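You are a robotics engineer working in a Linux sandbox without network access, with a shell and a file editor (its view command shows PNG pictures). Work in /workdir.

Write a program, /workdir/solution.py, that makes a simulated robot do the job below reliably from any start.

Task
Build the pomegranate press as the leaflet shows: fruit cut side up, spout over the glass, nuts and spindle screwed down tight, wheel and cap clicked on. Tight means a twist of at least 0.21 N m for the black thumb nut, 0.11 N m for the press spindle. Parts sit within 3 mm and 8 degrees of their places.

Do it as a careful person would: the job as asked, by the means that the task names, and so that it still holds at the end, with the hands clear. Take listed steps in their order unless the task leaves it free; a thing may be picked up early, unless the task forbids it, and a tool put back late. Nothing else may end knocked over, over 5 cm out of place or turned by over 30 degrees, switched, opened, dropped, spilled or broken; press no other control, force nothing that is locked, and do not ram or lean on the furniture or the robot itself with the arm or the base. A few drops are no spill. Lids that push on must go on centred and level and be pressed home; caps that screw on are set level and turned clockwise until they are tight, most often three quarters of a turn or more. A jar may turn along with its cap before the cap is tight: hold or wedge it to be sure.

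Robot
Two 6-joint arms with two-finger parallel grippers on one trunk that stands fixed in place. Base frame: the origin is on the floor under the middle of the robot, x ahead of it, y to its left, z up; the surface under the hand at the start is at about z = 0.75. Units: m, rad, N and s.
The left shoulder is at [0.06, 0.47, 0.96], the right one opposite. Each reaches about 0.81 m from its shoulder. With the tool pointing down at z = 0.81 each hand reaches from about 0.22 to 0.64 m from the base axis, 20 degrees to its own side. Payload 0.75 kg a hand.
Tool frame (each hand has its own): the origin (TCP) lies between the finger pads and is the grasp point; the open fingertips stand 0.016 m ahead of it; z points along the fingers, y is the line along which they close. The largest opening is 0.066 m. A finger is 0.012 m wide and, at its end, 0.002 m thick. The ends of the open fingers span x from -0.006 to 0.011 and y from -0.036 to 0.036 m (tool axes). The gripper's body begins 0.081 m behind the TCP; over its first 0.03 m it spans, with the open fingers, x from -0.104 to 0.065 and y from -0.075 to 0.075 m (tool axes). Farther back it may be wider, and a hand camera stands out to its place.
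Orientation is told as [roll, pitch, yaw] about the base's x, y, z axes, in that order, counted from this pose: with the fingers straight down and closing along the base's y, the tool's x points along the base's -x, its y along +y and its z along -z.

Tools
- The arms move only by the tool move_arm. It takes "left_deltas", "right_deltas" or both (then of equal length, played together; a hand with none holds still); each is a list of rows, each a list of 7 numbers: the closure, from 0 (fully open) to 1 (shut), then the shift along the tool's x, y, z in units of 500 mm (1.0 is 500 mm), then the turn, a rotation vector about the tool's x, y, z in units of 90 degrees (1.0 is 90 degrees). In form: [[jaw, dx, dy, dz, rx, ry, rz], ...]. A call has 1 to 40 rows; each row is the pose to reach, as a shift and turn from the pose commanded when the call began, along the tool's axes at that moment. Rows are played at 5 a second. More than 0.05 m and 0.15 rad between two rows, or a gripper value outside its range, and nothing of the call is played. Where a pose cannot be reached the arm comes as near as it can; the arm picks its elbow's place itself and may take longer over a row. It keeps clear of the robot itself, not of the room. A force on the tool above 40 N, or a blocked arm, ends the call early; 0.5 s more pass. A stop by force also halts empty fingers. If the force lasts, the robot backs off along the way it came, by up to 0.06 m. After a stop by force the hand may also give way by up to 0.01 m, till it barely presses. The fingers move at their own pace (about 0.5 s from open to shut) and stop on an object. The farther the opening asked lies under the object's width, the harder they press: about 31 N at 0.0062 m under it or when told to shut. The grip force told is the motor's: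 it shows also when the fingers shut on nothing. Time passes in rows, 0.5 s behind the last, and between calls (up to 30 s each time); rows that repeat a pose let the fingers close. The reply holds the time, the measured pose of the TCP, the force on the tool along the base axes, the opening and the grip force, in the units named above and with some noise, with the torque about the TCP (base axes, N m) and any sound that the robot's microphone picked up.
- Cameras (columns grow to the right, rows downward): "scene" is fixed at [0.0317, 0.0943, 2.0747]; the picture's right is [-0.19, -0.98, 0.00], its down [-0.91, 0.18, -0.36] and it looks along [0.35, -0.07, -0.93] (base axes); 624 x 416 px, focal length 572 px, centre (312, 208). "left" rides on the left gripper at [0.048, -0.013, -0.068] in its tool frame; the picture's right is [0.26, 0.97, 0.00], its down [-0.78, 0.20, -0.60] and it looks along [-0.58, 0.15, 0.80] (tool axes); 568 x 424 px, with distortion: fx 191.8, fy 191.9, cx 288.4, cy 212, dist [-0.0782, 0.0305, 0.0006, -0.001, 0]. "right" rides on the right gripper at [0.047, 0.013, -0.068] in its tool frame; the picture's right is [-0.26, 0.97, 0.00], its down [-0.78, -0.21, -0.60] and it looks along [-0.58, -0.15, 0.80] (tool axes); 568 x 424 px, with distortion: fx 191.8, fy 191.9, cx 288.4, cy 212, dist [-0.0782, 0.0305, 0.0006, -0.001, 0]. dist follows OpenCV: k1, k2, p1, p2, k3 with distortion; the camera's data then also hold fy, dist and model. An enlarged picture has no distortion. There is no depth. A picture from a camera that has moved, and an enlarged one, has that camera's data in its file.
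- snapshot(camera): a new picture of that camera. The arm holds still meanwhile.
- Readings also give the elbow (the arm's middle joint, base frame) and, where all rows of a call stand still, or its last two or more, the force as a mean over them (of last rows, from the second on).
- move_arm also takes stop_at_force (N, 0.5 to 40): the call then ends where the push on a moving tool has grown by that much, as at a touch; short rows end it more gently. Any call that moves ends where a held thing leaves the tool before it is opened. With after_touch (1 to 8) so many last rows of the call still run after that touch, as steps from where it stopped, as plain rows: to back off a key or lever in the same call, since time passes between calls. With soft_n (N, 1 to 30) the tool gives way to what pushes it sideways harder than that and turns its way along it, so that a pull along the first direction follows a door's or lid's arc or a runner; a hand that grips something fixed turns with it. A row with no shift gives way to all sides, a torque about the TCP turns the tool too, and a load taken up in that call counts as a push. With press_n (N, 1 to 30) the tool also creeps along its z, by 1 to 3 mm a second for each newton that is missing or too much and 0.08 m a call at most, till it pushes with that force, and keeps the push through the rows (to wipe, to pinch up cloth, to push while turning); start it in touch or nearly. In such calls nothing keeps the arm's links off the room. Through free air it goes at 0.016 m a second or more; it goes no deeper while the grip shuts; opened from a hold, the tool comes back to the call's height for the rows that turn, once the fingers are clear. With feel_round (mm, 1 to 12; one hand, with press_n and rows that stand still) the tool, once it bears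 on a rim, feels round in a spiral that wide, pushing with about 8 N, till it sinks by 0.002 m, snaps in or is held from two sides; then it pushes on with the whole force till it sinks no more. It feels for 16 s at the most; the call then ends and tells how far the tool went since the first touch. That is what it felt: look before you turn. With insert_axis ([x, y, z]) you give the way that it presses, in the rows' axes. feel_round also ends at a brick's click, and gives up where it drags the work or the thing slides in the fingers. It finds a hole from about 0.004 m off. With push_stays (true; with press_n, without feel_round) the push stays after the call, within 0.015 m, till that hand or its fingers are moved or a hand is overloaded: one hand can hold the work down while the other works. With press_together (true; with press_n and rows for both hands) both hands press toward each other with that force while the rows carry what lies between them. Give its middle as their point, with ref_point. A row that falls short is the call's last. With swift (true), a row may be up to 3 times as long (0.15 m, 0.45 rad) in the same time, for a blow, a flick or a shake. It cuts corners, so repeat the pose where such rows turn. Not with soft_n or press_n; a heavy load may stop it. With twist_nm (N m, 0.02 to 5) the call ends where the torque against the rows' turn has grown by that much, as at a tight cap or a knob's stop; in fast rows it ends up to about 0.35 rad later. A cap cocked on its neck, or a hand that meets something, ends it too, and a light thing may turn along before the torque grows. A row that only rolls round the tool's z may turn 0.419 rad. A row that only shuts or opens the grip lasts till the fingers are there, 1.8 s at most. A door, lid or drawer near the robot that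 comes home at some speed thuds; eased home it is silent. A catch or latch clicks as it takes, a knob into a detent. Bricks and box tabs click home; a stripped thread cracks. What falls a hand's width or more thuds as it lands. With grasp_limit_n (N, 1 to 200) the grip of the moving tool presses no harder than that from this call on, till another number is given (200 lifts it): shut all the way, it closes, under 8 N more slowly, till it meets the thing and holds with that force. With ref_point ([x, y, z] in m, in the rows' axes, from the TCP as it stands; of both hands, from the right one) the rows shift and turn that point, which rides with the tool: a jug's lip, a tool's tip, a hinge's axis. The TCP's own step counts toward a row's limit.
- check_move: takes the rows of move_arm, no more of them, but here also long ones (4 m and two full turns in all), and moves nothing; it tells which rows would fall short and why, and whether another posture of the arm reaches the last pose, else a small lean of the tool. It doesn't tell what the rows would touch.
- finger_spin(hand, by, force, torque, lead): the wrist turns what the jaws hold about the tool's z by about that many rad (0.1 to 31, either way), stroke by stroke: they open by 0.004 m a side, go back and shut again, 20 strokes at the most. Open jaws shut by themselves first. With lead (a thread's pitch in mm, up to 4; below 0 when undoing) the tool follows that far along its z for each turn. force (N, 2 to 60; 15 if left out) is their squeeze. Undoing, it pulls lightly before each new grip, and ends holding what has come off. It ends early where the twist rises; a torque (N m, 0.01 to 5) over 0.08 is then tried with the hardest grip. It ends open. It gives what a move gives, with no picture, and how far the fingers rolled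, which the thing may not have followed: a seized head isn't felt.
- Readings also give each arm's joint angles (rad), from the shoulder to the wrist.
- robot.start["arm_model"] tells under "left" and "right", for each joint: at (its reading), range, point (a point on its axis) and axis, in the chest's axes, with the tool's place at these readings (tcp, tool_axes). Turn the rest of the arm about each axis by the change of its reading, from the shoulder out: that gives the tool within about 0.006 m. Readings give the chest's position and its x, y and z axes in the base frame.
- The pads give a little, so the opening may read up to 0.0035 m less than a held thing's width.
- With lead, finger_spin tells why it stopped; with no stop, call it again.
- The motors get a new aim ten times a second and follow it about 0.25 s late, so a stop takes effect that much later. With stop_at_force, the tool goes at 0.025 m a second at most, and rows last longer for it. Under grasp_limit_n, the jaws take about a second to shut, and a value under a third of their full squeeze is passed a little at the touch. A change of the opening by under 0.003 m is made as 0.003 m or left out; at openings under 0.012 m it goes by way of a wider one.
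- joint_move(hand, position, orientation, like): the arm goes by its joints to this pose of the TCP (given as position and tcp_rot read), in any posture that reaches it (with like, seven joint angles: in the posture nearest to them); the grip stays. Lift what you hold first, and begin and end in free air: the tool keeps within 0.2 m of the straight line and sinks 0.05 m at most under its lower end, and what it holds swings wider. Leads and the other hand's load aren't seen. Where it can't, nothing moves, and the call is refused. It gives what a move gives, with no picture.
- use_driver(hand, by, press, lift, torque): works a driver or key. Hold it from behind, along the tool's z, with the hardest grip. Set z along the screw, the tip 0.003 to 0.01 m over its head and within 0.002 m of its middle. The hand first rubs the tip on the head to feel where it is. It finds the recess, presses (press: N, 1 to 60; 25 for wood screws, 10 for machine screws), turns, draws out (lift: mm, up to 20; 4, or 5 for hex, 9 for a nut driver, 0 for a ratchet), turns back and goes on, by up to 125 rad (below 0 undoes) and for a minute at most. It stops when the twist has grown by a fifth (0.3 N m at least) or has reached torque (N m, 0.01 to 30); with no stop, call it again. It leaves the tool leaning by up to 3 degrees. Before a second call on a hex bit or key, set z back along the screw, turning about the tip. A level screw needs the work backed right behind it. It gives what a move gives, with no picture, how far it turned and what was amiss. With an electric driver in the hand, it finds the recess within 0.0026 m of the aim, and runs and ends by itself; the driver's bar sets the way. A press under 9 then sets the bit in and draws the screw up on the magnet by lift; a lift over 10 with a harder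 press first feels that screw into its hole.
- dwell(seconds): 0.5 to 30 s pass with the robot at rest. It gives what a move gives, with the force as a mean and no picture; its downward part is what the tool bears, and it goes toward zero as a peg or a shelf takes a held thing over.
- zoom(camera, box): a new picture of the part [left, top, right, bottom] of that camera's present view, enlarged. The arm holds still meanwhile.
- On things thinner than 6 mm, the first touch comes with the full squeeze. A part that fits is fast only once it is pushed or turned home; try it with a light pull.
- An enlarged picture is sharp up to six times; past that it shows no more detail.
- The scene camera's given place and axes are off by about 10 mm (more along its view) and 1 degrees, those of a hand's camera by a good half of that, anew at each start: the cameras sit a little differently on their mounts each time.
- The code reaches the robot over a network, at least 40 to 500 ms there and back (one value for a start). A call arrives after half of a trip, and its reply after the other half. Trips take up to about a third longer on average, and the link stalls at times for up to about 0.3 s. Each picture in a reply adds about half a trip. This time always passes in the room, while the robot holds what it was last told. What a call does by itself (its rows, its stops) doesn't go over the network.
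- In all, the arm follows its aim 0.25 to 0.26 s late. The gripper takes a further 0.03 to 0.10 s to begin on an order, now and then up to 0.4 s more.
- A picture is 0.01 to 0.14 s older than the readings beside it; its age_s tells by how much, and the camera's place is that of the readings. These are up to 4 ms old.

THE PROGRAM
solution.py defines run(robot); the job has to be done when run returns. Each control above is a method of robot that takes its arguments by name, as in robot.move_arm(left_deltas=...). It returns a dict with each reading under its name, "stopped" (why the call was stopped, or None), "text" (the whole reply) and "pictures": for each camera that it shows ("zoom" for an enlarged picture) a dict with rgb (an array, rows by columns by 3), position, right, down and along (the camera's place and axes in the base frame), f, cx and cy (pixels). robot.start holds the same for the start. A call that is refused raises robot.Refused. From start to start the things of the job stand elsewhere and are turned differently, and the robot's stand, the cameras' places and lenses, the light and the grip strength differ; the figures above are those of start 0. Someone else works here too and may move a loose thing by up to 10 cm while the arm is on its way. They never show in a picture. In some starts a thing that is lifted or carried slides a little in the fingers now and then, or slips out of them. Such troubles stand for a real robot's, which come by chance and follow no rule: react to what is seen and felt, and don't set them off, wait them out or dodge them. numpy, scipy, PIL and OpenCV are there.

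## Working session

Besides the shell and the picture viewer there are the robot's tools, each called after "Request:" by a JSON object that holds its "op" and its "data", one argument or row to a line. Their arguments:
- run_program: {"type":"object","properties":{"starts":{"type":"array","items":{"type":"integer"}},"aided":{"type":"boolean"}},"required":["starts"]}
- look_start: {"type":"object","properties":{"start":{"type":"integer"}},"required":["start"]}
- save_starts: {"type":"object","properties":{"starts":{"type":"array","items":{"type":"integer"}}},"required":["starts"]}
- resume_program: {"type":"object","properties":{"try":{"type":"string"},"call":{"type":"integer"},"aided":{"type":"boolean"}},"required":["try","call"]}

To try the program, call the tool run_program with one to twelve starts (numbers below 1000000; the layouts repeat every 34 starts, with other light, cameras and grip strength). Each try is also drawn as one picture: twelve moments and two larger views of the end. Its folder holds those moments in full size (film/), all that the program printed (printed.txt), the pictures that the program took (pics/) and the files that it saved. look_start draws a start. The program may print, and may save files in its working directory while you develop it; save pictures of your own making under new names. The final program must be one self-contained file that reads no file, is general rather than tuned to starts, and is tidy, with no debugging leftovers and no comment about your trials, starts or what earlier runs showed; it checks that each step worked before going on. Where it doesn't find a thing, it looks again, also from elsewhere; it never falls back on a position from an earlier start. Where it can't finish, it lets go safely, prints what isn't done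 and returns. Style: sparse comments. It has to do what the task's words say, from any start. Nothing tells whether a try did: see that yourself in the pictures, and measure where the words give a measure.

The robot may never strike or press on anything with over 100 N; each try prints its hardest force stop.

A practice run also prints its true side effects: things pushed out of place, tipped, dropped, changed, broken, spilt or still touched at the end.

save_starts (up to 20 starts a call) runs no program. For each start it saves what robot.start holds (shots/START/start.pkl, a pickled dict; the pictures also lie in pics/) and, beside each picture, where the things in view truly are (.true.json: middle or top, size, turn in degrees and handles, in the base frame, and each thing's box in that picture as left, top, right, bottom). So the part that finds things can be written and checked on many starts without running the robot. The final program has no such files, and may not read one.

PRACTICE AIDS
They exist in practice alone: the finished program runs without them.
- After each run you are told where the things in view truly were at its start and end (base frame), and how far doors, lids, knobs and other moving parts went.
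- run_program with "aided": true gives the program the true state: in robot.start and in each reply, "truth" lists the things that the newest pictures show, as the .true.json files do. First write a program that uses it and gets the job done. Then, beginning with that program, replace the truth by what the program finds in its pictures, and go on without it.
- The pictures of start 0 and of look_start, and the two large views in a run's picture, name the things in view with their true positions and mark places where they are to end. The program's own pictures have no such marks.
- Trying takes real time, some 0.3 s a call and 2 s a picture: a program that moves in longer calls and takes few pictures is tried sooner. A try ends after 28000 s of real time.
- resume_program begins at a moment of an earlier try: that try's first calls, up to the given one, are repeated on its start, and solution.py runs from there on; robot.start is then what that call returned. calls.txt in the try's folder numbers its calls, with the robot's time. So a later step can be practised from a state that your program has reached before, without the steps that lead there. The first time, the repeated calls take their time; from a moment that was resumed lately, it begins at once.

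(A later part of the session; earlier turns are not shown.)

```bash
cd /workdir && cat src/c_models.py; sed -n 1,110p src/f_plan.py
```

```text
# ---------------------------------------------------------------- the things

def rounded_plate(x, y, z, fillet):
    levels = ((0, fillet), (0.3 * fillet, 0.3 * fillet), (fillet, 0))
    solids = [Hull([corner for a, b in levels for corner in itertools.product(
        (x[0] + a, x[1] - a), (y[0] + a, y[1] - a), (z[0] + b, z[1] - b))], sharp=False)]
    for (low, high), across, axis in ((x, y, 0), (y, x, 1)):
        profile = [(0, low + fillet), (fillet, low + fillet), (fillet, high - fillet), (0, high - fillet)]
        for side, level in itertools.product((across[0] + fillet, across[1] - fillet), (z[0] + fillet, z[1] - fillet)):
            at, R = ((0, side, level), ry(90 * DEG)) if axis == 0 else ((side, 0, level), rx(-90 * DEG))
            solids.append(Lathe(profile, at, R, faint=range(4)))
    return solids


@functools.lru_cache(64)
def fingers(opening, pad=0.0):
    """Both fingers in the tool's frame; with a pad they are enlarged, to mask what they hide."""
    half, solids = opening / MM / 2, []
    for side in (-1, 1):
        tip = [(x, side * (half + y), 15.5 + pad) for x in (-1.6 - pad, 8.4 + pad) for y in (-pad, 1.8 + pad)]
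        foot = [(x, side * (half + y), -40) for x in (-22 - pad, 18.9 + pad) for y in (5.5 - pad, 26.4 + pad)]
        solids.append(Hull(tip + foot))
        solids.append(box((-30, 27), (side * (half + 5), side * (half + 28)), (-62, -40), sharp=False))
    return Shape(*solids)


def finger_windows(opening):
    corners = ((2, 1.6, -1.8), (-11.8, 5.4, -40), (9.4, 5.4, -40))
    return [Hull([(x, side * (opening / MM / 2 + y + depth), z) for x, y, z in corners for depth in (0, 3)]) for side in (-1, 1)]


ROD_X, RING_Y = 72.1, -83.4
TAB = np.array([(x, y, z) for x, z in ((46.8, 72), (51.6, 72), (51.6, 79), (49.6, 79), (46.8, 76)) for y in (-6, 6)])
BASE = Shape(
    *rounded_plate((-94.9, 94.9), (-112.8, 55.4), (3.2, 15.8), 3.9),
    Lathe([(0, 15.8), (35.9, 15.8), (27.9, 23.9), (27.9, 66), (52, 66), (52, 72), (0, 72)]),
    Lathe([(21.3, 15.8), (24.8, 15.8), (24.8, 19.9), (21.3, 19.9)], (0, RING_Y, 0)),
    *[Lathe([(0, 15.8), (3.9, 15.8), (3.9, 191), (2.8, 192.2), (0, 192.2)], (x, 0, 0)) for x in (-ROD_X, ROD_X)],
    *[Hull(TAB @ rz(a * DEG).T) for a in (45, 135, 225, 315)])
RACK = Shape(box((-99.7, 99.7), (-51.8, 51.8), (0, 9.8)),
             Lathe([(6.8, 10), (13, 10), (13, 33.4), (12.4, 34), (6.8, 34)], (55.3, 0.4, 0), faint=(0,)))
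RACK_SEATS = {"washer": [(-60, -28, 18), (0, -28, 18)], "column": [(-75, 25.5, 10), (-20, 25.5, 10)]}
HOLDER = (55.3, 0.4, 10)


def post(radius, low, high, x=0.0, y=0.0, wall=0.0):
    """An obstacle is a row of: middle, half sizes, corner radius, wall (0 if solid), bottom and top."""
    return np.array([x, y, 0, 0, radius, wall, low, high]) * MM


def block(x, y, low, high):
    return np.array([np.mean(x), np.mean(y), (x[1] - x[0]) / 2, (y[1] - y[0]) / 2, 0, 0, low, high]) * MM


class Kind:
    """What a thing looks like, the room it takes and where it is gripped; lengths in mm.

    It is gripped `width` wide at the height `at`, on its axis or, by a wall, `aside` from it.
    `symmetry` is the turn after which it looks the same, 0 for a round thing; `marks` show how it is turned.
    """

    def __init__(self, shape, room, width=0, at=0, aside=0, spare=9, force=200, symmetry=0, marks=()):
        self.shape, self.room, self.force, self.symmetry = shape, np.array(room), force, symmetry
        self.marks = np.reshape(marks, (-1, 3)) * MM
        self.width, self.at, self.aside = width * MM, at * MM, aside * MM
        self.open, self.ajar = min(width + 2 * spare, 66) * MM, min(width + (5 if width > 50 else 9), 66) * MM
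        self.top, self.bulge = self.room[:, 7].max(), self.room[self.room[:, 4].argmax(), 6:].mean()
        self.radius = (norm(np.abs(self.room[:, :2]) + self.room[:, 2:4]) + self.room[:, 4]).max()
        ring = np.array([heading(a) for a in np.arange(12) * math.tau / 12])[:, :2]
        self.skins = []
        for x, y, hx, hy, r, _, low, high in self.room:
            plan = [(u, v) for u in np.linspace(-hx, hx, 2 + int(hx * 150)) for v in np.linspace(-hy, hy, 2 + int(hy * 150))]
            levels = np.linspace(low, high, 2 + int((high - low) * 60))
            self.skins.append(np.array([(x + u, y + v, z) for z in levels for u, v in (ring * r if r else plan)]))
        self.skin, self.flip = np.vstack(self.skins), frame((0, 0, self.top), rx(math.pi))

    def upturned(self, at, *circles):
        """The same thing standing on its head, gripped at this height and showing these circles as well."""
        shape = Shape(Posed(self.shape, self.flip), *[circle(*sizes) for sizes in circles], clear=self.shape.clear)
        return Kind(shape, np.c_[self.room[:, :6], self.top - self.room[:, :5:-1]], self.width / MM, at, force=self.force)


def circle(radius, z, x=0.0):
    return Lathe([(0, z), (radius, z), (radius, z + 0.01), (0, z + 0.01)], (x, 0, 0), faint=(1,))


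def turned(profile, clear=False, **options):
    return Shape(Lathe(profile, **options), clear=clear)


KINDS = {
    "base": Kind(BASE, [block((-95, 95), (-113, 56), 0, 16), post(52, 16, 72), post(25, 16, 20, y=RING_Y),
                        post(5, 16, 192, -ROD_X), post(5, 16, 192, ROD_X),
                        *[post(6, 72, 79, x, y) for x in (-35, 35) for y in (-35, 35)]], symmetry=math.tau),
    "rack": Kind(RACK, [block((-100, 100), (-52, 52), 0, 10), post(13, 10, 34, 55.3),
                        *[post(5, 10, 21, x, y) for x, y, _ in RACK_SEATS["washer"]],
                        *[post(4, 10, 50, x, y) for x, y, _ in RACK_SEATS["column"]]], symmetry=math.tau),
    "glass": Kind(turned([(0, 0), (20, 0), (19.85, 41.3), (19, 42), (18.2, 41.3), (17, 7.3), (0, 7.3)], clear=True),
                  [post(20, 0, 42)], 40, 31, force=15),
    "strainer": Kind(turned([(0, 0), (14, 0), (16.5, 12), (24.5, 12), (24.5, 15.3), (24.6, 21.4), (24, 22), (22, 22),
                             (21.4, 21.5), (21.4, 17), (16.7, 16), (16.2, 15.3), (15.6, 13.1), (13.1, 0.5), (0, 0.5)],
                            faint=(1, 2, 9), rough=(1,)),
                     [post(16.5, 0, 12), post(24.6, 12, 22)], 49, 18, force=20),
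    "pan": Kind(Shape(Lathe([(0, 0), (45.5, 0), (46, 2.5), (46, 19.4), (45.5, 20), (43.6, 20), (43.1, 19.4), (43.1, 4),
                             (4.1, 4), (4.1, 8.6), (2.4, 10.1), (0, 10.1)], faint=(1, 7)),
                      box((-7.85, -5.6), (-80, -45.5), (4.7, 12)), box((5.6, 7.85), (-80, -45.5), (4.7, 12)),
                      box((-7.85, 7.85), (-80, -45.5), (3.1, 4.7))),
                [post(46, 0, 4), post(46, 0, 20, wall=3), post(4, 4, 10), block((-8, 8), (-80, -46), 3, 12)],
                3, 12, aside=44.5, spare=7, symmetry=math.tau, marks=[(0, -60, 12), (0, -80, 8)]),
    "disc": Kind(turned([(5, 0), (29, 0.5), (29, 8.5), (28.5, 9), (5.5, 9), (5, 8.5)]), [post(29, 0, 9)], 58, 7.5),
    "fruit": Kind(turned([(0, 0), (14, 0), (21, 4.2), (25.8, 10.7), (28, 18), (28.25, 27), (0, 27)], faint=(1, 2, 3, 4)),
                  [post(22, 0, 8), post(28, 8, 27)], 56, 22, force=6),
    "basket": Kind(turned([(30.5, 0.3), (34, 0.4), (34, 49.4), (33.45, 50), (31, 50), (30.5, 49.4)]),
                   [post(34, 0, 50, wall=3.5)], 3.5, 44, aside=32.25, spare=7),
    "plate": Kind(turned([(0, 0), (29, 0.2), (29, 4.9), (28.1, 6), (9, 6), (9, 29.1), (8, 30), (0, 30)]),
                  [post(29, 0, 6), post(9, 6, 30)], 18, 20),
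    "column": Kind(turned([(4.4, 0), (9.6, 0.5), (9.6, 139.3), (9, 140), (5.15, 140), (4.4, 139.2)], faint=(0,)),
                   [post(9.5, 0, 140)], 19, 120),
    "crossbar": Kind(Shape(box((-88, 88), (-13.85, 13.85), (0.2, 13.8)),
                           circle(4.6, 13.8, -ROD_X), circle(4.6, 13.8, ROD_X),
                           Lathe([(6.45, 13.8), (13, 13.8), (13, 25.4), (12.4, 26), (7.05, 26), (6.45, 25.4)], faint=(0,))),
                     [block((-88, 88), (-14, 14), 0, 14), post(13, 14, 26)], 26, 21.5, symmetry=math.pi,
                     marks=[(-ROD_X - 8, 0, 14), (ROD_X + 8, 0, 14)]),
    "washer": Kind(turned([(4.55, 0), (12, 0.45), (12, 3.4), (11.5, 4), (5.1, 4), (4.55, 3.4)], faint=(0,)),
                   [post(12, 0, 4)], 24, 4.5, spare=6),
    "nut": Kind(turned([(4.3, 0), (9, 0), (9, 5.3), (16, 5.3), (16, 15.4), (15.4, 16), (4.9, 16), (4.3, 15.4)], faint=(0, 2)),
                [post(9, 0, 5), post(16.3, 5, 16)], 32, 11),
    "spindle": Kind(turned([(0, 0), (3.8, 0), (5.4, 3), (5.4, 38), (12.3, 38), (13, 38.7), (13, 53.3), (12.3, 54),
                            (3.95, 54), (3.95, 63.8), (2.8, 65), (0, 65)], faint=(2, 3, 4, 8)),
                    [post(6, 0, 38), post(13, 38, 54), post(4, 54, 65)], 26, 46),
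    "wheel": Kind(turned([(0, 0), (9, 0), (9, 5), (29.35, 5), (29.35, 12.9), (27.3, 15), (23.2, 15), (21.2, 13), (5, 13), (5, 18.8),
                          (4, 20), (0, 20)], faint=(1, 2)),
                  [post(9, 0, 5), post(29.4, 5, 15), post(5, 15, 20)], 58, 10.5),
    "cap": Kind(turned([(0, 0), (10.4, 0.3), (10.45, 11.9), (7.4, 15), (0, 15)]), [post(10.6, 0, 15)], 21, 8),
}
UNDERSIDES = {"strainer": [7.5], "fruit": [7.5], "nut": [7.5], "cap": [9, (5.5, 15)]}
KINDS.update({"upturned " + name: KINDS[name].upturned(*sizes) for name, sizes in UNDERSIDES.items()})
RODS, ROLLERS, REVERSIBLE = ("spindle", "column"), ("glass", "basket", "nut", "cap"), ("basket", "column")
LOADED_RACK = Shape(*RACK.solids, *[Lathe(KINDS[name].shape.solids[0].profile / MM, at, faint=(0,))
                                    for name, seats in RACK_SEATS.items() for at in seats])


class Thing:
    """A thing whose pose is kept in the room's frame or in that of its parent: another thing or an arm."""

    def __init__(self, name, T=None):
        self.name, self.kind, self.pose = name.split()[-1], KINDS[name], T
        self.parent = self.seat = self.lost_at = None
        self.mirages, self.dropped = [], False

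    @property
    def T(self):
        return self.pose if self.parent is None else self.parent.T @ self.pose

    @T.setter
    def T(self, T):
        self.pose = T if self.parent is None else inv(self.parent.T) @ T

    @property
    def middle(self):
        return apply(self.T, (0, 0, self.kind.top / 2))

    @property
    def holder(self):
        return None if self.parent is None or isinstance(self.parent, Thing) else self.parent

    @property
    def guises(self):
        """The kinds as which it may stand on the table: a thing that has fallen may have landed on its head."""
        return [name for name in KINDS if name == self.name or self.dropped and name == "upturned " + self.name]

    def mount(self, parent, pose=None):
        T = self.T
        self.parent, self.pose = parent, pose
        if pose is None:
            self.T = T

    def askew(self):
        """By how much a thing that is not round is turned on its parent."""
        return math.remainder(yaw_of(self.pose), self.kind.symmetry) if self.kind.symmetry else 0.0

    def lose(self, why="is not where it was"):
        """Forgets the pose; a place where the thing only seemed to lie is not believed again."""
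        self.lost_at = self.middle
        self.mirages = self.mirages + [self.middle] if self.parent is None else []
        self.pose, self.parent, self.kind = None, None, KINDS[self.name]
        raise Trouble(f"the {self.name} {why}")

    def obstacles(self, T=None):
        """The thing's obstacle rows in the room, each followed by the cosine and sine of its turn."""
        T, rows = self.T if T is None else T, []
        for x, y, hx, hy, r, wall, low, high in self.kind.room:
            ends, yaw = apply(T, [(x, y, low), (x, y, high)]), yaw_of(T)
            if tilt_of(T) > 8 * DEG:
                run = ends[1] - ends[0]
                girth = r + math.hypot(hx, hy)
                slope = girth * math.sin(tilt_of(T))
                hx, hy, r, wall, yaw = norm(run[:2]) / 2 + girth * abs(T[2, 2]), girth, 0, 0, math.atan2(run[1], run[0])
                ends[:, 2] = ends[:, 2].min() - slope, ends[:, 2].max() + slope
            rows.append([*ends.mean(0)[:2], hx, hy, r, wall, *ends[:, 2], math.cos(yaw), math.sin(yaw)])
        return np.array(rows)


# ---------------------------------------------------------------- keeping clear

def distances(points, obstacles, floor=True):
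    """Signed distance from each point to the nearest obstacle or to the table."""
    x, y, hx, hy, r, wall, low, high, c, s = obstacles.T
    dx, dy, z = points[:, :1] - x, points[:, 1:2] - y, points[:, 2:]
    u, v = np.abs(c * dx + s * dy) - hx, np.abs(c * dy - s * dx) - hy
    side = np.hypot(np.maximum(u, 0), np.maximum(v, 0)) + np.minimum(np.maximum(u, v), 0) - r
    side = np.where(wall > 0, np.abs(side + wall / 2) - wall / 2, side)
    over = np.maximum(low - z, z - high)
    gap = np.hypot(np.maximum(side, 0), np.maximum(over, 0)) + np.minimum(np.maximum(side, over), 0)
    return np.minimum(gap.min(1, initial=1.0), points[:, 2] - TABLE if floor else 1.0)


def finger_skin():
    points = []
    for z in (*np.arange(15.5, -20, -3), -22, -27, -33, -40, -50, -60):
        s = (15.5 - max(z, -40)) / 55.5
        low, high = (-1.6 - 20.4 * s, 8.4 + 10.5 * s) if z > -45 else (-29, 26)
        points += [(x, y, z) for x in np.linspace(low, high, 3 + 2 * (z < -10)) for y in (5.5 * s, 1.8 + 24.6 * s)]
    return np.array(points) * MM


def hand_balls():
    """Balls (middle and radius) that fill the gripper's body, its camera and its housing, with a margin."""
    balls = [(x, y, -96, 21) for x in (-10, 10) for y in np.linspace(-60, 60, 7)]
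    balls += [(x, y, z, 20) for x, z in ((32, -85), (52, -76)) for y in (-14, 14)]
    balls += [(x, y, z, 22) for x, z in ((-35, -122), (-60, -127), (-88, -116), (-82, -135)) for y in (-10, 10)]
    balls += [(0, 0, z, 42) for z in (-125, -150, -175, -200)]
    return np.array(balls) * MM


FINGER_SKIN, HAND_BALLS = finger_skin(), hand_balls()


def finger_points(opening):
    return np.vstack([(FINGER_SKIN + (0, opening / 2, 0)) * (1, side, 1) for side in (-1, 1)])


def clearance(arm, q, obstacles, opening, load=None, exempt=None, floor=True):
    """How near the fingers, the held thing's points or the arm come to the obstacles.

    The fingers are not checked against the `exempt` obstacles, which they are meant to touch.
    """
    T, joints, _ = arm.links(q + arm.misreading(q))
    tips = apply(T, finger_points(opening) if load is None else np.vstack([finger_points(opening), load]))
    limb = joints[3] + np.linspace(0.1, 1, 8)[:, None] * (joints[2] - joints[3])
    bulk = np.vstack([apply(T, HAND_BALLS[:, :3]), limb])
    everything = obstacles if exempt is None else np.vstack([obstacles, exempt])
    return min(distances(tips, obstacles, floor).min(), (distances(bulk, everything) - np.r_[HAND_BALLS[:, 3], [0.04] * 8]).min())


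def lifted(arm, q, height):
    """The leg that raises the tool to a height, drawing it in toward the shoulder where it must."""
    T = arm.tool(q)
    inward = unit((arm.shoulder - T[:3, 3] + T[:3, 2] * TOOL_LENGTH) * (1, 1, 0))
    for pull in (0, 0.01, 0.025, 0.05, 0.09):
        leg = arm.leg(q, shifted(T, UP * max(height - T[2, 3], 0) + inward * pull))
        if leg is not None:
            return leg
    return None


def joint_line(a, b):
    return list(np.linspace(a, b, 2 + int(np.abs(a - b).max() / 0.03)))


def exits(arm, q, clear):
    """Ways out from a posture: some way straight up, and then by the joints."""
    random, found = np.random.default_rng(0), []
    for rise in random.uniform(0, 0.16, 90):
        up = lifted(arm, q, arm.tool(q)[2, 3] + rise)
        if up is not None and clear(up):
            on = joint_line(up[-1], up[-1] + random.uniform() * random.normal((0, -0.5, 0, 0, 0, 0), 0.3))
            if strain(on[-1]) < strain(q) + 1 and arm.readings(arm.tool(on[-1]), on[-1]) is not None and clear(on):
                found.append([up, on])
    return found


def route(arm, start, goal, obstacles, opening, load=None, gap=0.012):
    """Legs from one set of joint readings to another: up no higher than needed, across, and down."""
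    ends = [arm.tool(q) for q in (start, goal)]
    floor = [clearance(arm, q, obstacles, opening, load) for q in (start, goal)]

    def clear(leg, least):
        return all(clearance(arm, q, obstacles, opening, load) >= least for q in leg[::-1])

    low, high = sorted(T[2, 3] for T in ends)
    least = [min(f - 1.5 * MM, 4 * MM) for f in floor]
    for loosely, height in itertools.product((load is None, True), [low, *np.arange(high, 1.2, 0.02)]):
        up, down = lifted(arm, start, height), lifted(arm, goal, height)
        if up is None or down is None:
            continue
        options = [arm.leg(up[-1], arm.tool(down[-1]), turns) for turns in (0, 1, -1)]
        options = [leg for leg in options if leg is not None and np.abs(leg[-1] - down[-1]).max() < 0.05]
        if loosely:
            options.append(joint_line(up[-1], down[-1]))
        for across in options:
            if clear(across, gap) and clear(up, least[0]) and clear(down, least[1]):
                return [up, across, down[::-1]]
    ways = [[way for way in exits(arm, q, functools.partial(clear, least=room)) if clear(way[1][-1:], gap + 0.01)]
            for q, room in zip((start, goal), least)]
    for (up, out), (down, into) in sorted(itertools.product(*ways), key=lambda pair: norm(pair[0][1][-1] - pair[1][1][-1])):
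        if clear(joint_line(out[-1], into[-1]), gap):
            return [up, out, joint_line(out[-1], into[-1]), into[::-1], down[::-1]]
    return None
```

```bash
cd /workdir && sed -n 296,306p runs/057_start147/calls.txt | cut -c1-260; echo; ./F 057_start136 "plan plate" "plan column" | cut -c1-260 | head -50
```

```text
296 476.1 s move_arm
297 477.2 s move_arm
298 478.9 s move_arm
299 480.4 s move_arm
300 486.4 s move_arm
301 486.6 s zoom
302 486.9 s zoom
303 487.5 s zoom
304 487.8 s zoom
305 491.1 s move_arm
306 492.2 s move_arm

plan plate [(0.6, True)]
pick plate left az 90 tilt -12 1
 [k 109] sight plate score 0.70 n 390 [-1.5 0.1 0.7 -0.1 -0. -0. ]
settle 1 [-0.1 -0.3 0.4 -0.1 -0.3 -0.2]
settle 1 [ 0.3 -0.3 -0.3 -0.1 -0.1 0.1]
 vantage 0.68 [-44. 44. 40.]
 [k 110] sight plate score 0.60 n 321 [-0.2 0.3 -0.1 -0.1 -0.1 -0.1]
 [k 111] [k 112] sight press score 0.49 n 3234 [ 1.5 -0.5 0. -0.7 -0.4 0.3]
 [k 113] sight plate score 0.56 n 321 [-0. 0. -0. 0. -0. -0.]
settle 2 [-0.2 -0.3 0.7 -0. 0.1 -0.1]
 sink [-0.7 0.8 1.5 -0.1 0.1 0.2]
 sink [-0.5 1. -1.3 -0.1 0. 0.2]
settle 2 [ 1.5 -1.5 1.6 -0. -0.2 -0.1]
settle 1 [-0.4 -0.2 -0.4 0.1 -0. -0.3]
 [k 114] sight press score 0.53 n 501 [-1.1 0.4 0.8 -0.2 -0.3 -0.3]
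 [k 115] sight plate score 0.61 n 423 [ 1.1 0.4 0. -0.1 0.1 -0. ]
seen plate [-0.4 1.1 -0. ] tilt 0.1
 [k 116] sight plate score 0.62 n 424 [-0. 0. 0. -0. 0.1 -0. ]
seated plate -0.0 yaw 0.0 at [ -0.2 1. 112. ] 
 [k 117] sight strainer score 0.55 n 549 [ 1.2 -0.4 -0.5 -0.1 -0.1 -0. ]
watched strainer at [ -0.2 -82.5 45.8] 
 wider 0.49 0.56 n 522 530 [ 0.1 0.6 0.3 3.6 -1. -0.3]
 [k 118] sight pan score 0.49 n 522 [ 0.5 0.8 0.1 -0.1 -0.2 0.8]
watched pan at [ 0.1 0.2 72. ] 
 [k 119] sight basket score 0.56 n 560 [ 0.3 1.6 -0.2 -0.1 -0.2 -0. ]
watched basket at [-1.2 0. 76. ] 
=== checkpoint 596 cpu 161 next column
 [k 120]plan column [(2.0, True), (2.1, True)]
```

```bash
cd /workdir && grep -n "was stopped" -B22 -A14 runs/057_start136/log.txt | cut -c1-330; grep -n "passed its limit\|stopped in row" runs/057_start142/log.txt runs/057_start142/moves.txt | cut -c1-300 | head; grep -n "does not sit right" -B42 runs/057_start142/log.txt | cut -c1-200
```

```text
638-    left [378.    5.2 903.1] w 12.4 F [ 0.  -0.7 -4.2] 
639-    left [375.2   1.4 904.1] w 64.4 F [ 5.5 -9.1 -4.5] 
640-    left [375.5   1.7 929.5] w 65.4 F [-4.   2.4 -3.8] 
641-  [k 98]
642-  sight press score 0.47 n 752 surprise 4.9 [ 0.8  1.5  0.4 -0.2  0.   0.8]
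643-  [k 99]
644-  sight basket score 0.56 n 455 surprise 0.1 [-0.2  0.2  0.2 -0.1 -0.1  0. ]
645-seen basket [-0.2 -0.2  0.2] tilt 0.1
646-  [k 100]
647-  sight basket score 0.56 n 457 surprise 0.5 [-0.   0.   0.1 -0.  -0.1  0. ]
648-seated basket 0.2 yaw 0.0 at [ 0.4 -0.2 76. ] 
649-  [k 101]
650-  sight strainer score 0.53 n 429 surprise 2.3 [-0.1  0.2 -0.6  0.1  0.  -0. ]
651-watched strainer at [ -0.5 -83.7  45.8] 
652-  [k 102]
653-  sight pan score 0.63 n 356 surprise 2.6 [-0.6  0.   0.6  0.  -0.  -0.2]
654-watched pan at [ 0.9 -0.3 72. ] 
655-  [k 103]
656-  sight fruit score 0.78 n 79 surprise 0.8 [-0.3 -0.1 -0.   0.1 -0.2  0. ]
657-watched fruit at [ 1.5 -0.4 85. ] 
658-=== checkpoint 509 cpu 131 next plate
659-    left [363.8  15.8 940.7] w 65.6 F [ 4.8 -7.3  2.5] stops so far: 1, the hardest at 40 N | stopped in row 5 (left hand): the force on the tool passed its limit at 40 N (the readings are from after the stop); the commanded pose is now the measured one
660:TROUBLE the left arm was stopped: stopped in row 5 (left hand): the force on the tool passed its limit at 40 N (the readings are from after the stop); the commanded pose is now the measured one
661-=== checkpoint 510 cpu 131 next plate
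662-    left [ 269.6  254.5 1082.3] w 65.6 F [ 4.4 -4.2  2.6] stops so far: 1, the hardest at 40 N
663-    left [ 163.7  566.8 1073.3] w 65.6 F [-2.2 -1.6 -2.4] stops so far: 1, the hardest at 40 N
664-    left [ 151.3  620.1 1080.1] w 65.6 F [-0.5 -2.8 -1.9] stops so far: 1, the hardest at 40 N
665-  [k 104]
666-  base 0.18 [ 0.2  0.4 -0.7 -0.  -0.  -0.2]
667-  base anew 0.60 [ 2.9 12.2 -0.2 -0.  -0.   5.2]
668-  rack 0.67 [ 0.1  0.  -0.  -0.   0.  -0. ]
669-stand [370. -24.] way [] shut []
670-drag [(np.float64(0.15), 0, np.float64(0.26)), (np.float64(0.13), 32, np.float64(0.87))]
671-    left [ 260.2  345.4 1023.3] w 65.6 F [-3.7  3.3 -2.2] stops so far: 1, the hardest at 40 N
672-    left [376.4  58.1 965.9] w 65.6 F [-5.5  6.7 -2.1] stops so far: 1, the hardest at 40 N
673-  [k 105]
674-  sight press score 0.51 n 1211 surprise 0.4 [-0.1 -0.2  0.8 -0.2  0.1 -0. ]
runs/057_start142/log.txt:845:    left [ 371.7  216.  1037.3] w 17.0 F [-1.8  2.3 -0.2] the left tool went since the first touch: [0.0044, 0.0022, -0.0323] | stopped in row 12 (left hand): it sank and bears again, or is held from two sides; the commanded pose is now the measured one
runs/057_start142/log.txt:846:  press 3 at [-68.8  -0.3 287.3] [-1.8  2.3 -0.2] the left tool went since the first touch: [0.0044, 0.0022, -0.0323] | stopped in row 12 (left hand): it sank and bears again, or is held from two sides; the commanded pos
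runs/057_start142/log.txt:933:    right [ 405.4 -143.7  776.4] w 25.7 F [1.2 0.3 2.3] stops so far: 1, the hardest at 40 N | stopped in row 1 (right hand): the force on the tool passed its limit at 40 N (the readings are from after the stop); the commanded pose is now the measured one
runs/057_start142/log.txt:1234:    left [371.8 219.8 945.4] w 30.4 F [0.3 1.3 0.4] stops so far: 1, the hardest at 40 N | stopped in row 2 (left hand): the torque grew by the amount asked; the commanded pose is now the measured one
runs/057_start142/log.txt:1235:  twist 0.1 turned 0.10 z 195.4 -0.26 stops so far: 1, the hardest at 40 N | stopped in row 2 (left hand): t
runs/057_start142/log.txt:1239:    left [371.8 219.5 945.1] w 29.9 F [-0.4 -0.4 -0.6] stops so far: 1, the hardest at 40 N | stopped in row 7 (left hand): the torque grew by the amount asked; the commanded pose is now the measured one
runs/057_start142/log.txt:1240:  twist 0.3 turned 0.11 z 195.1 0.01 stops so far: 1, the hardest at 40 N | stopped in row 7 (left hand): t
runs/057_start142/log.txt:1244:    left [372.7 219.6 945.1] w 29.9 F [ 1.7 -1.  -1.2] stops so far: 1, the hardest at 40 N | stopped in row 6 (left hand): the torque grew by the amount asked; the commanded pose is now the measured one
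runs/057_start142/log.txt:1245:  twist 0.3 turned 0.09 z 195.1 -0.01 stops so far: 1, the hardest at 40 N | stopped in row 6 (left hand): t
runs/057_start142/log.txt:1389:    left [372.7  72.8 943.3] w 30.6 F [ 5.6 -5.9  2.5] stops so far: 1, the hardest at 40 N | stopped in row 3 (left hand): the torque grew by the amount asked; the commanded pose is now the measured one
259-    left [416.6 295.7 828.1] w 65.8 F [-6.1  2.9  0.9] 
260-  [k 36]
261-  sight glass score 0.55 n 499 surprise 0.7 [-1.7 -1.1  0.7 -0.1 -0.2 -0. ]
262-    left [417.1 295.3 828.2] w 57.8 F [-4.6  2.2  1.1] 
263-    left [413.8 293.2 813.2] w 57.8 F [ 0.8 -0.5  2.6] 
264-settle 0 [ 0.7  0.4 -0.  -0.4 -0.   0.3]
265-    left [413.7 295.1 794. ] w 57.8 F [ 0.7 -2.1  2.7] 
266-    left [414.2 293.8 792.3] w 57.8 F [-5.4  2.1  2.6] 
267-settle 1 [ 0.3 -0.1 -0.1 -0.1 -0.1  0.1]
268-    left [414.1 293.1 792.3] w 40.1 F [-4.7  2.8  0.8] 
269-    left [414.6 293.  803.6] w 40.1 F [ 0.4 -0.4 -6.2] 
270-  vantage 0.87 [-0.  0. 15.]
271-    left [286.9 148.  830.8] w 40.1 F [ 0.2 -1.1  2.1] 
272-  [k 37]
273-  sight glass score 0.59 n 504 surprise 0.3 [ 0.3 -0.4 -0.3 -0.3 -0.1 -0. ]
274-  [k 38]
275-  [k 39]
276-  sight press score 0.44 n 2814 surprise 3.0 [-0.2 -1.8  1.3 -0.2 -0.5 -0.1]
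277-    left [287.2 147.5 828.4] w 40.1 F [-2.7  3.6  0.7] 
278-    left [288.  146.3 817.4] w 40.1 F [ 0.6 -0.3  2.6] 
279-  [k 40]
280-  sight glass score 0.61 n 504 surprise 0.0 [ 0.  -0.  -0.   0.  -0.1  0. ]
281-    left [288.3 145.4 817.3] w 40.1 F [-3.5  4.8  0.5] 
282-    left [286.5 146.4 814.8] w 40.1 F [ 0.2 -1.7  2.6] 
283-    left [287.9 145.6 814.4] w 40.1 F [-4.2  4.9  0.6] 
284-    left [287.9 145.5 814.2] w 40.1 F [-2.8  4.5  0.6] 
285-    left [287.9 145.5 814. ] w 40.1 F [-1.8  2.7  2.1] 
286-settle 4 [-0.9 -0.5  0.  -0.2  0.3 -0. ]
287-    left [287.4 145.  810.1] w 40.1 F [-3.4  5.1 12.9] 
288-  sink [ 0.1 -0.2  1.8  0.   0.  -0.2]
289-settle 0 [-0.1  0.2  0.4 -0.  -0.   0.2]
290-    left [287.3 145.1 810.2] w 49.1 F [ 0.7 -0.7  0.3] 
291-    left [287.9 144.9 827.8] w 49.1 F [-0.4 -0.5 -4.7] 
292-    left [288.4 143.7 829.2] w 66.0 F [-1.1  0.4 -4.1] 
293-    left [288.7 144.4 849.4] w 66.0 F [ 0.3  0.6 -4.2] 
294-  [k 41]
295-  sight press score 0.48 n 1691 surprise 0.6 [-0.7  0.1  1.1 -0.1 -0.   0. ]
296-  wider 0.36 0.55 n 519 560 [ 0.2  0.1  1.1  0.7 -3.5  0.1]
297-  [k 42]
298-  sight glass score 0.55 n 560 surprise 1.5 [ 3.  -0.7  3.3 -1.8 -6.7 -0. ]
299-seen glass [0.7 3.  3.3] tilt 6.9
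300-seated glass inf yaw 0.0 at [  0.7 -80.4  19.1] 
301:TROUBLE the glass does not sit right
```

```bash
cd /workdir && cat src/j1_drag.py
```

```text
# ---------------------------------------------------------------- pulling the base within reach

ROD_GRIP = np.array([3, 0, 0]) * MM


def backed_off(G):
    """A pose of the tool on a rod, drawn back along the fingers till they are clear of it."""
    return G @ frame((0, 0, -min(0.038 / max(norm(G[:2, 2]), 0.01), (0.22 - G[2, 3]) / -G[2, 2])))


def between(A, B, share):
    return nudged(A, offset(A, B) * share)


class Mover(Handler):
    """Clears the way and slides the base to where a hand can stand upright over its screws."""

    def loose_parts(self):
        return [t for t in self.things if t.name in PARTS and t.T is not None and t.parent is None]

    def headroom(self, T):
        """How much reach is to spare for turning the spindle and both nuts with an upright hand."""
        spare = []
        for x, height in ((0, 0.252), (-ROD_X * MM, 0.225), (ROD_X * MM, 0.225)):
            wrist = apply(T, (x, 0, height + TOOL_LENGTH))
            spare.append(max(0.599 - norm(wrist - arm.shoulder) for arm in self.arms))
        return min(spare)

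    def sweep(self, goal):
        rows = np.array([self.base.obstacles(between(self.base.T, goal, s))[0] for s in np.linspace(0, 1, 12)])
        rows[:, 6:8] = 0, 2
        return rows

    def in_the_way(self, goal, margin=0.012):
        """The things that the base would come close to; it may leave from beside one."""
        rows, found = self.sweep(goal), []
        for thing in self.things:
            if thing is not self.base and thing.parent is None and thing.T is not None:
                skin = apply(thing.T, thing.kind.skin)
                if distances(skin, rows, floor=False).min() < margin:
                    gaps = np.array([distances(skin, row[None], floor=False).min() for row in rows])
                    least = max(gaps[0], 0) - 1 * MM + 0.15 * norm(rows[:, :2] - rows[0, :2])
                    found += [thing] if (gaps < np.minimum(least, margin))[1:].any() else []
        return found

    def press_before(self, thing, T):
        """The obstacles of the press at this pose when a part's turn comes; the tall ones with a margin."""
        earlier = seats()[:PARTS.index(thing.name) + PARTS.count(thing.name) - 1]
        rows = np.vstack([self.base.obstacles(T)] + [Thing(seat.name, T @ seat.pose()).obstacles() for seat in earlier])
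        rows[rows[:, 7] > TABLE + 0.1, 4] += 7 * MM
        return rows

    def shut_in(self, T, worse=1.5):
        """The parts that the press, built at this pose, would make so much harder to take."""
        def effort(thing, *press):
            source, best = Stances(thing, thing.T, self.rise_of(thing), np.vstack([self.clutter, self.rack.obstacles(), *press])), 10
            for hold, arm in itertools.product(holds(thing, thing.T), self.arms):
                if best > 2:
                    best = min([best] + [price for price, _ in source.options(arm, hold)])
            return best

        moved = self.in_the_way(T)
        efforts = {t: effort(t, self.press_before(t, T)) for t in self.loose_parts() if t not in moved}
        return [t for t, price in efforts.items() if price > worse and price > effort(t) + worse]

    def choose_stand(self):
        """Where the press is to be built, and the parts that it would shut in there."""
        options, now, tried = [], yaw_of(self.base.T), []
        for x, y in itertools.product(np.arange(0.33, 0.52, 0.008), np.arange(-0.2, 0.28, 0.008)):
            T = frame((x, y, TABLE), rz(now - math.remainder(now, math.pi / 2)))
            spare = self.headroom(T)
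            if spare > 2 * MM and self.ground(apply(T, self.base.kind.skins[0]))[0].min() > 3 * MM:
                moved = self.in_the_way(T)
                if self.rack not in moved:
                    options.append((len(moved) + 25 * abs(y) + 8 * x + 3 * math.exp(-spare / 0.004), T))
        for price, T in sorted(options, key=lambda option: option[0]):
            if all(norm(offset(T, other)) > 0.025 and price < total for total, other, _ in tried):
                parts = self.shut_in(T)
                tried.append((price + 2 * len(parts), T, parts))
        if not tried:
            raise Trouble("there is no room for the base within reach")
        return min(tried, key=lambda option: option[0])[1:]

    def put_aside(self, thing, stand, zone=None):
        """Takes a thing out of a zone, to where the press on its stand leaves it in reach; tells whether it found a place."""
        self.examine(thing)
        source, options = self.source(thing), []
        obstacles = np.vstack([self.obstacles(thing), self.press_before(thing, stand)])
        for spot in self.spots(thing, thing.T[:3, 3], zone):
            ways = carries(self.arms, source, Stances(thing, spot, 0.02, obstacles))
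            options += [(way.price + 6 * norm(spot[:2, 3] - thing.T[:2, 3]), way, spot) for way in ways[:1]]
        if options:
            _, way, spot = min(options, key=lambda option: option[0])
            self.move_over(way, thing, spot)
        return bool(options)

    def clear_round(self, thing):
        """Takes away the nearest of the loose parts that crowd a thing; tells whether there was one."""
        zone = np.array([[*thing.T[:2, 3], 0, 0, thing.kind.radius + 0.05, 0, 0, 2, 1, 0]])
        gaps = {t: distances(apply(t.T, t.kind.skin), zone, False).min() for t in self.loose_parts() if t is not thing}
        return any(self.put_aside(t, self.base.T, zone) for t in sorted(gaps, key=gaps.get) if gaps[t] < 0)

    def fetch_forward(self):
        """Takes out a part that the growing press is about to wall in; tells whether there was one."""
        return any(self.put_aside(thing, self.base.T) for thing in self.shut_in(self.base.T, 4.5))

    def rod_grips(self, arm, x, goal):
        """Poses of the tool on a rod, in the base's frame, with the jaws closing along the pull."""
        poses, others, options = [between(self.base.T, goal, s) for s in (0, 0.33, 0.67, 1)], self.obstacles(self.base), []
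        pull = unit(apply(goal, (x, 0, 0)) - apply(self.base.T, (x, 0, 0))) @ poses[1][:3, :3]
        for height, ahead, tilt, azimuth in itertools.product((0.1, 0.125, 0.15, 0.165), (0, 7 * MM), TILTS, np.arange(24) * math.tau / 24):
            G, price, q = hand_pose((x, 0, height), azimuth, tilt, ROD_GRIP + ahead * UP), 0, None
            askew = 1 - (G[:3, 1] @ pull) ** 2
            stations = [(T, G) for T in poses] + [(T, backed_off(G)) for T in (poses[0], goal)]
            for T, pose in stations if askew < 0.6 else ():
                q = arm.readings(T @ pose, q)
                gap = 0 if q is None else clearance(arm, q, np.vstack([others, self.base.obstacles(T)]), 0.036)
                if gap < 6 * MM:
                    break
                price = max(price, strain(q) + 4 * math.exp(-gap / 0.008))
                if T is goal and pose is not G:
                    options.append((price + 25 * height + 150 * ahead + 0.3 * abs(tilt) + 8 * askew, G))
        return sorted(options, key=lambda option: option[0])[:70]

    def plan_drag(self, stand):
        """A pose on the way to the stand, as far as may be, and the grips by which the base gets there."""
        def apart(A, B):
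            a, b = (apply(G, HAND_BALLS[:, :3]) for G in (A, B))
            return (norm(a[:, None] - b) - HAND_BALLS[:, 3:] - HAND_BALLS[:, 3]).min() > 0.012

        for share in (1, 0.6, 0.3):
            goal = between(self.base.T, stand, share)
            grips = [[self.rod_grips(arm, arm.sign * x * MM, goal) for arm in self.arms] for x in (-ROD_X, ROD_X)]
            pairs = [(p + r, A, B) for both in grips for (p, A), (r, B) in itertools.product(*both) if apart(A, B)]
            if pairs:
                return goal, dict(zip(self.arms, min(pairs, key=lambda pair: pair[0])[1:]))
        raise Trouble("the hands cannot reach the rods of the base")

    def drag(self, goal, grips):
        log("drag", [(round(G[2, 3], 2), round(tilt_of(G @ frame(R=DOWN)) / DEG), round(abs(G[1, 1]), 2)) for G in grips.values()])  #DBG
        for arm, G in grips.items():
            self.travel(arm, self.above(arm, self.base.T @ backed_off(G), 0), alone=arm is self.arms[0])
            self.sight_press(arm, 5, 2)
            arm.set_jaw(0.036)
            arm.line(self.base.T @ backed_off(G))
            arm.line(self.base.T @ G)
            arm.settle(self.base.T @ G, within=1 * MM, slack=2 * MM, tries=3)
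        for arm in self.arms:
            arm.set_jaw(0, 200)
        if all(3 * MM < arm.opening < 11 * MM for arm in self.arms):
            self.haul(goal)
        for arm in self.arms:
            arm.set_jaw(0.036)
            arm.relax()
        for arm, G in grips.items():
            arm.line(arm.T @ inv(G) @ backed_off(G))
            arm.set_jaw(FULL_OPENING)
        self.park(self.arms[1])
        self.sight_press(self.arms[0], 8, 5)

    def haul(self, goal):
        """Moves both hands with the base in short pulls, leading each by what it trails, and reckons its pose from theirs."""
        start, aims, leads = self.base.T, [arm.T for arm in self.arms], np.zeros((2, 3))
        holds, way = [inv(start) @ T for T in aims], offset(start, goal)
        pulls = int(max(norm(way[:3]) / 0.025, norm(way[3:]) / 0.1)) + 1
        for share in np.r_[1:pulls + 1, pulls] / pulls:
            wanted = [between(start, goal, share) @ hold for hold in holds]
            origins, aims = aims, [shifted(T, lead) for T, lead in zip(wanted, leads)]
            paths = [[arm.readings(between(A, B, s), arm.q) for s in np.r_[1:7, 6] / 6] for arm, A, B in zip(self.arms, origins, aims)]
            if any(q is None for path in paths for q in path):
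                return
            orders = [arm.rows(path) for arm, path in zip(self.arms, paths)]
            reply = self.robot.move_arm(left_deltas=orders[0][0], right_deltas=orders[1][0])
            for arm, (_, aim), T, lead in zip(self.arms, orders, wanted, leads):
                arm.took(reply, aim)
                lead[:2] = np.clip(lead[:2] + 0.8 * (T - arm.T)[:2, 3], -0.02, 0.02)
            a, c, b, d = (apply(T, ROD_GRIP) for T in holds + [arm.T for arm in self.arms])
            turn = math.atan2((d - b)[1], (d - b)[0]) - math.atan2((c - a)[1], (c - a)[0])
            self.base.T = level(frame((b + d) / 2, rz(turn)) @ frame(-(a + c) / 2))
            log(f"  hauled {mmdeg(offset(between(start, goal, share), self.base.T))} leads {leads[:, :2].ravel() * 1e3} apart {norm((d - b)[:2]) * 1e3:.1f}")  #DBG
            if reply["stopped"]:
                return

    def bring_base_nearer(self):
        """Clears one thing away or, once the way is free, slides the base; tells whether that has gone all the way."""
        stand, shut_in = self.choose_stand()
        blocking = self.in_the_way(stand)
        log(f"stand {stand[:2, 3] * 1e3} way {[t.name for t in blocking]} shut {[t.name for t in shut_in]}")  #DBG
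        if any(self.put_aside(thing, stand, self.sweep(stand)) for thing in blocking + shut_in):
            return False
        if blocking:
            raise Trouble(f"there is no place to put the {blocking[0].name} aside")
        self.drag(*self.plan_drag(stand))
        return norm(offset(self.base.T, stand)[:2]) < 0.02
```

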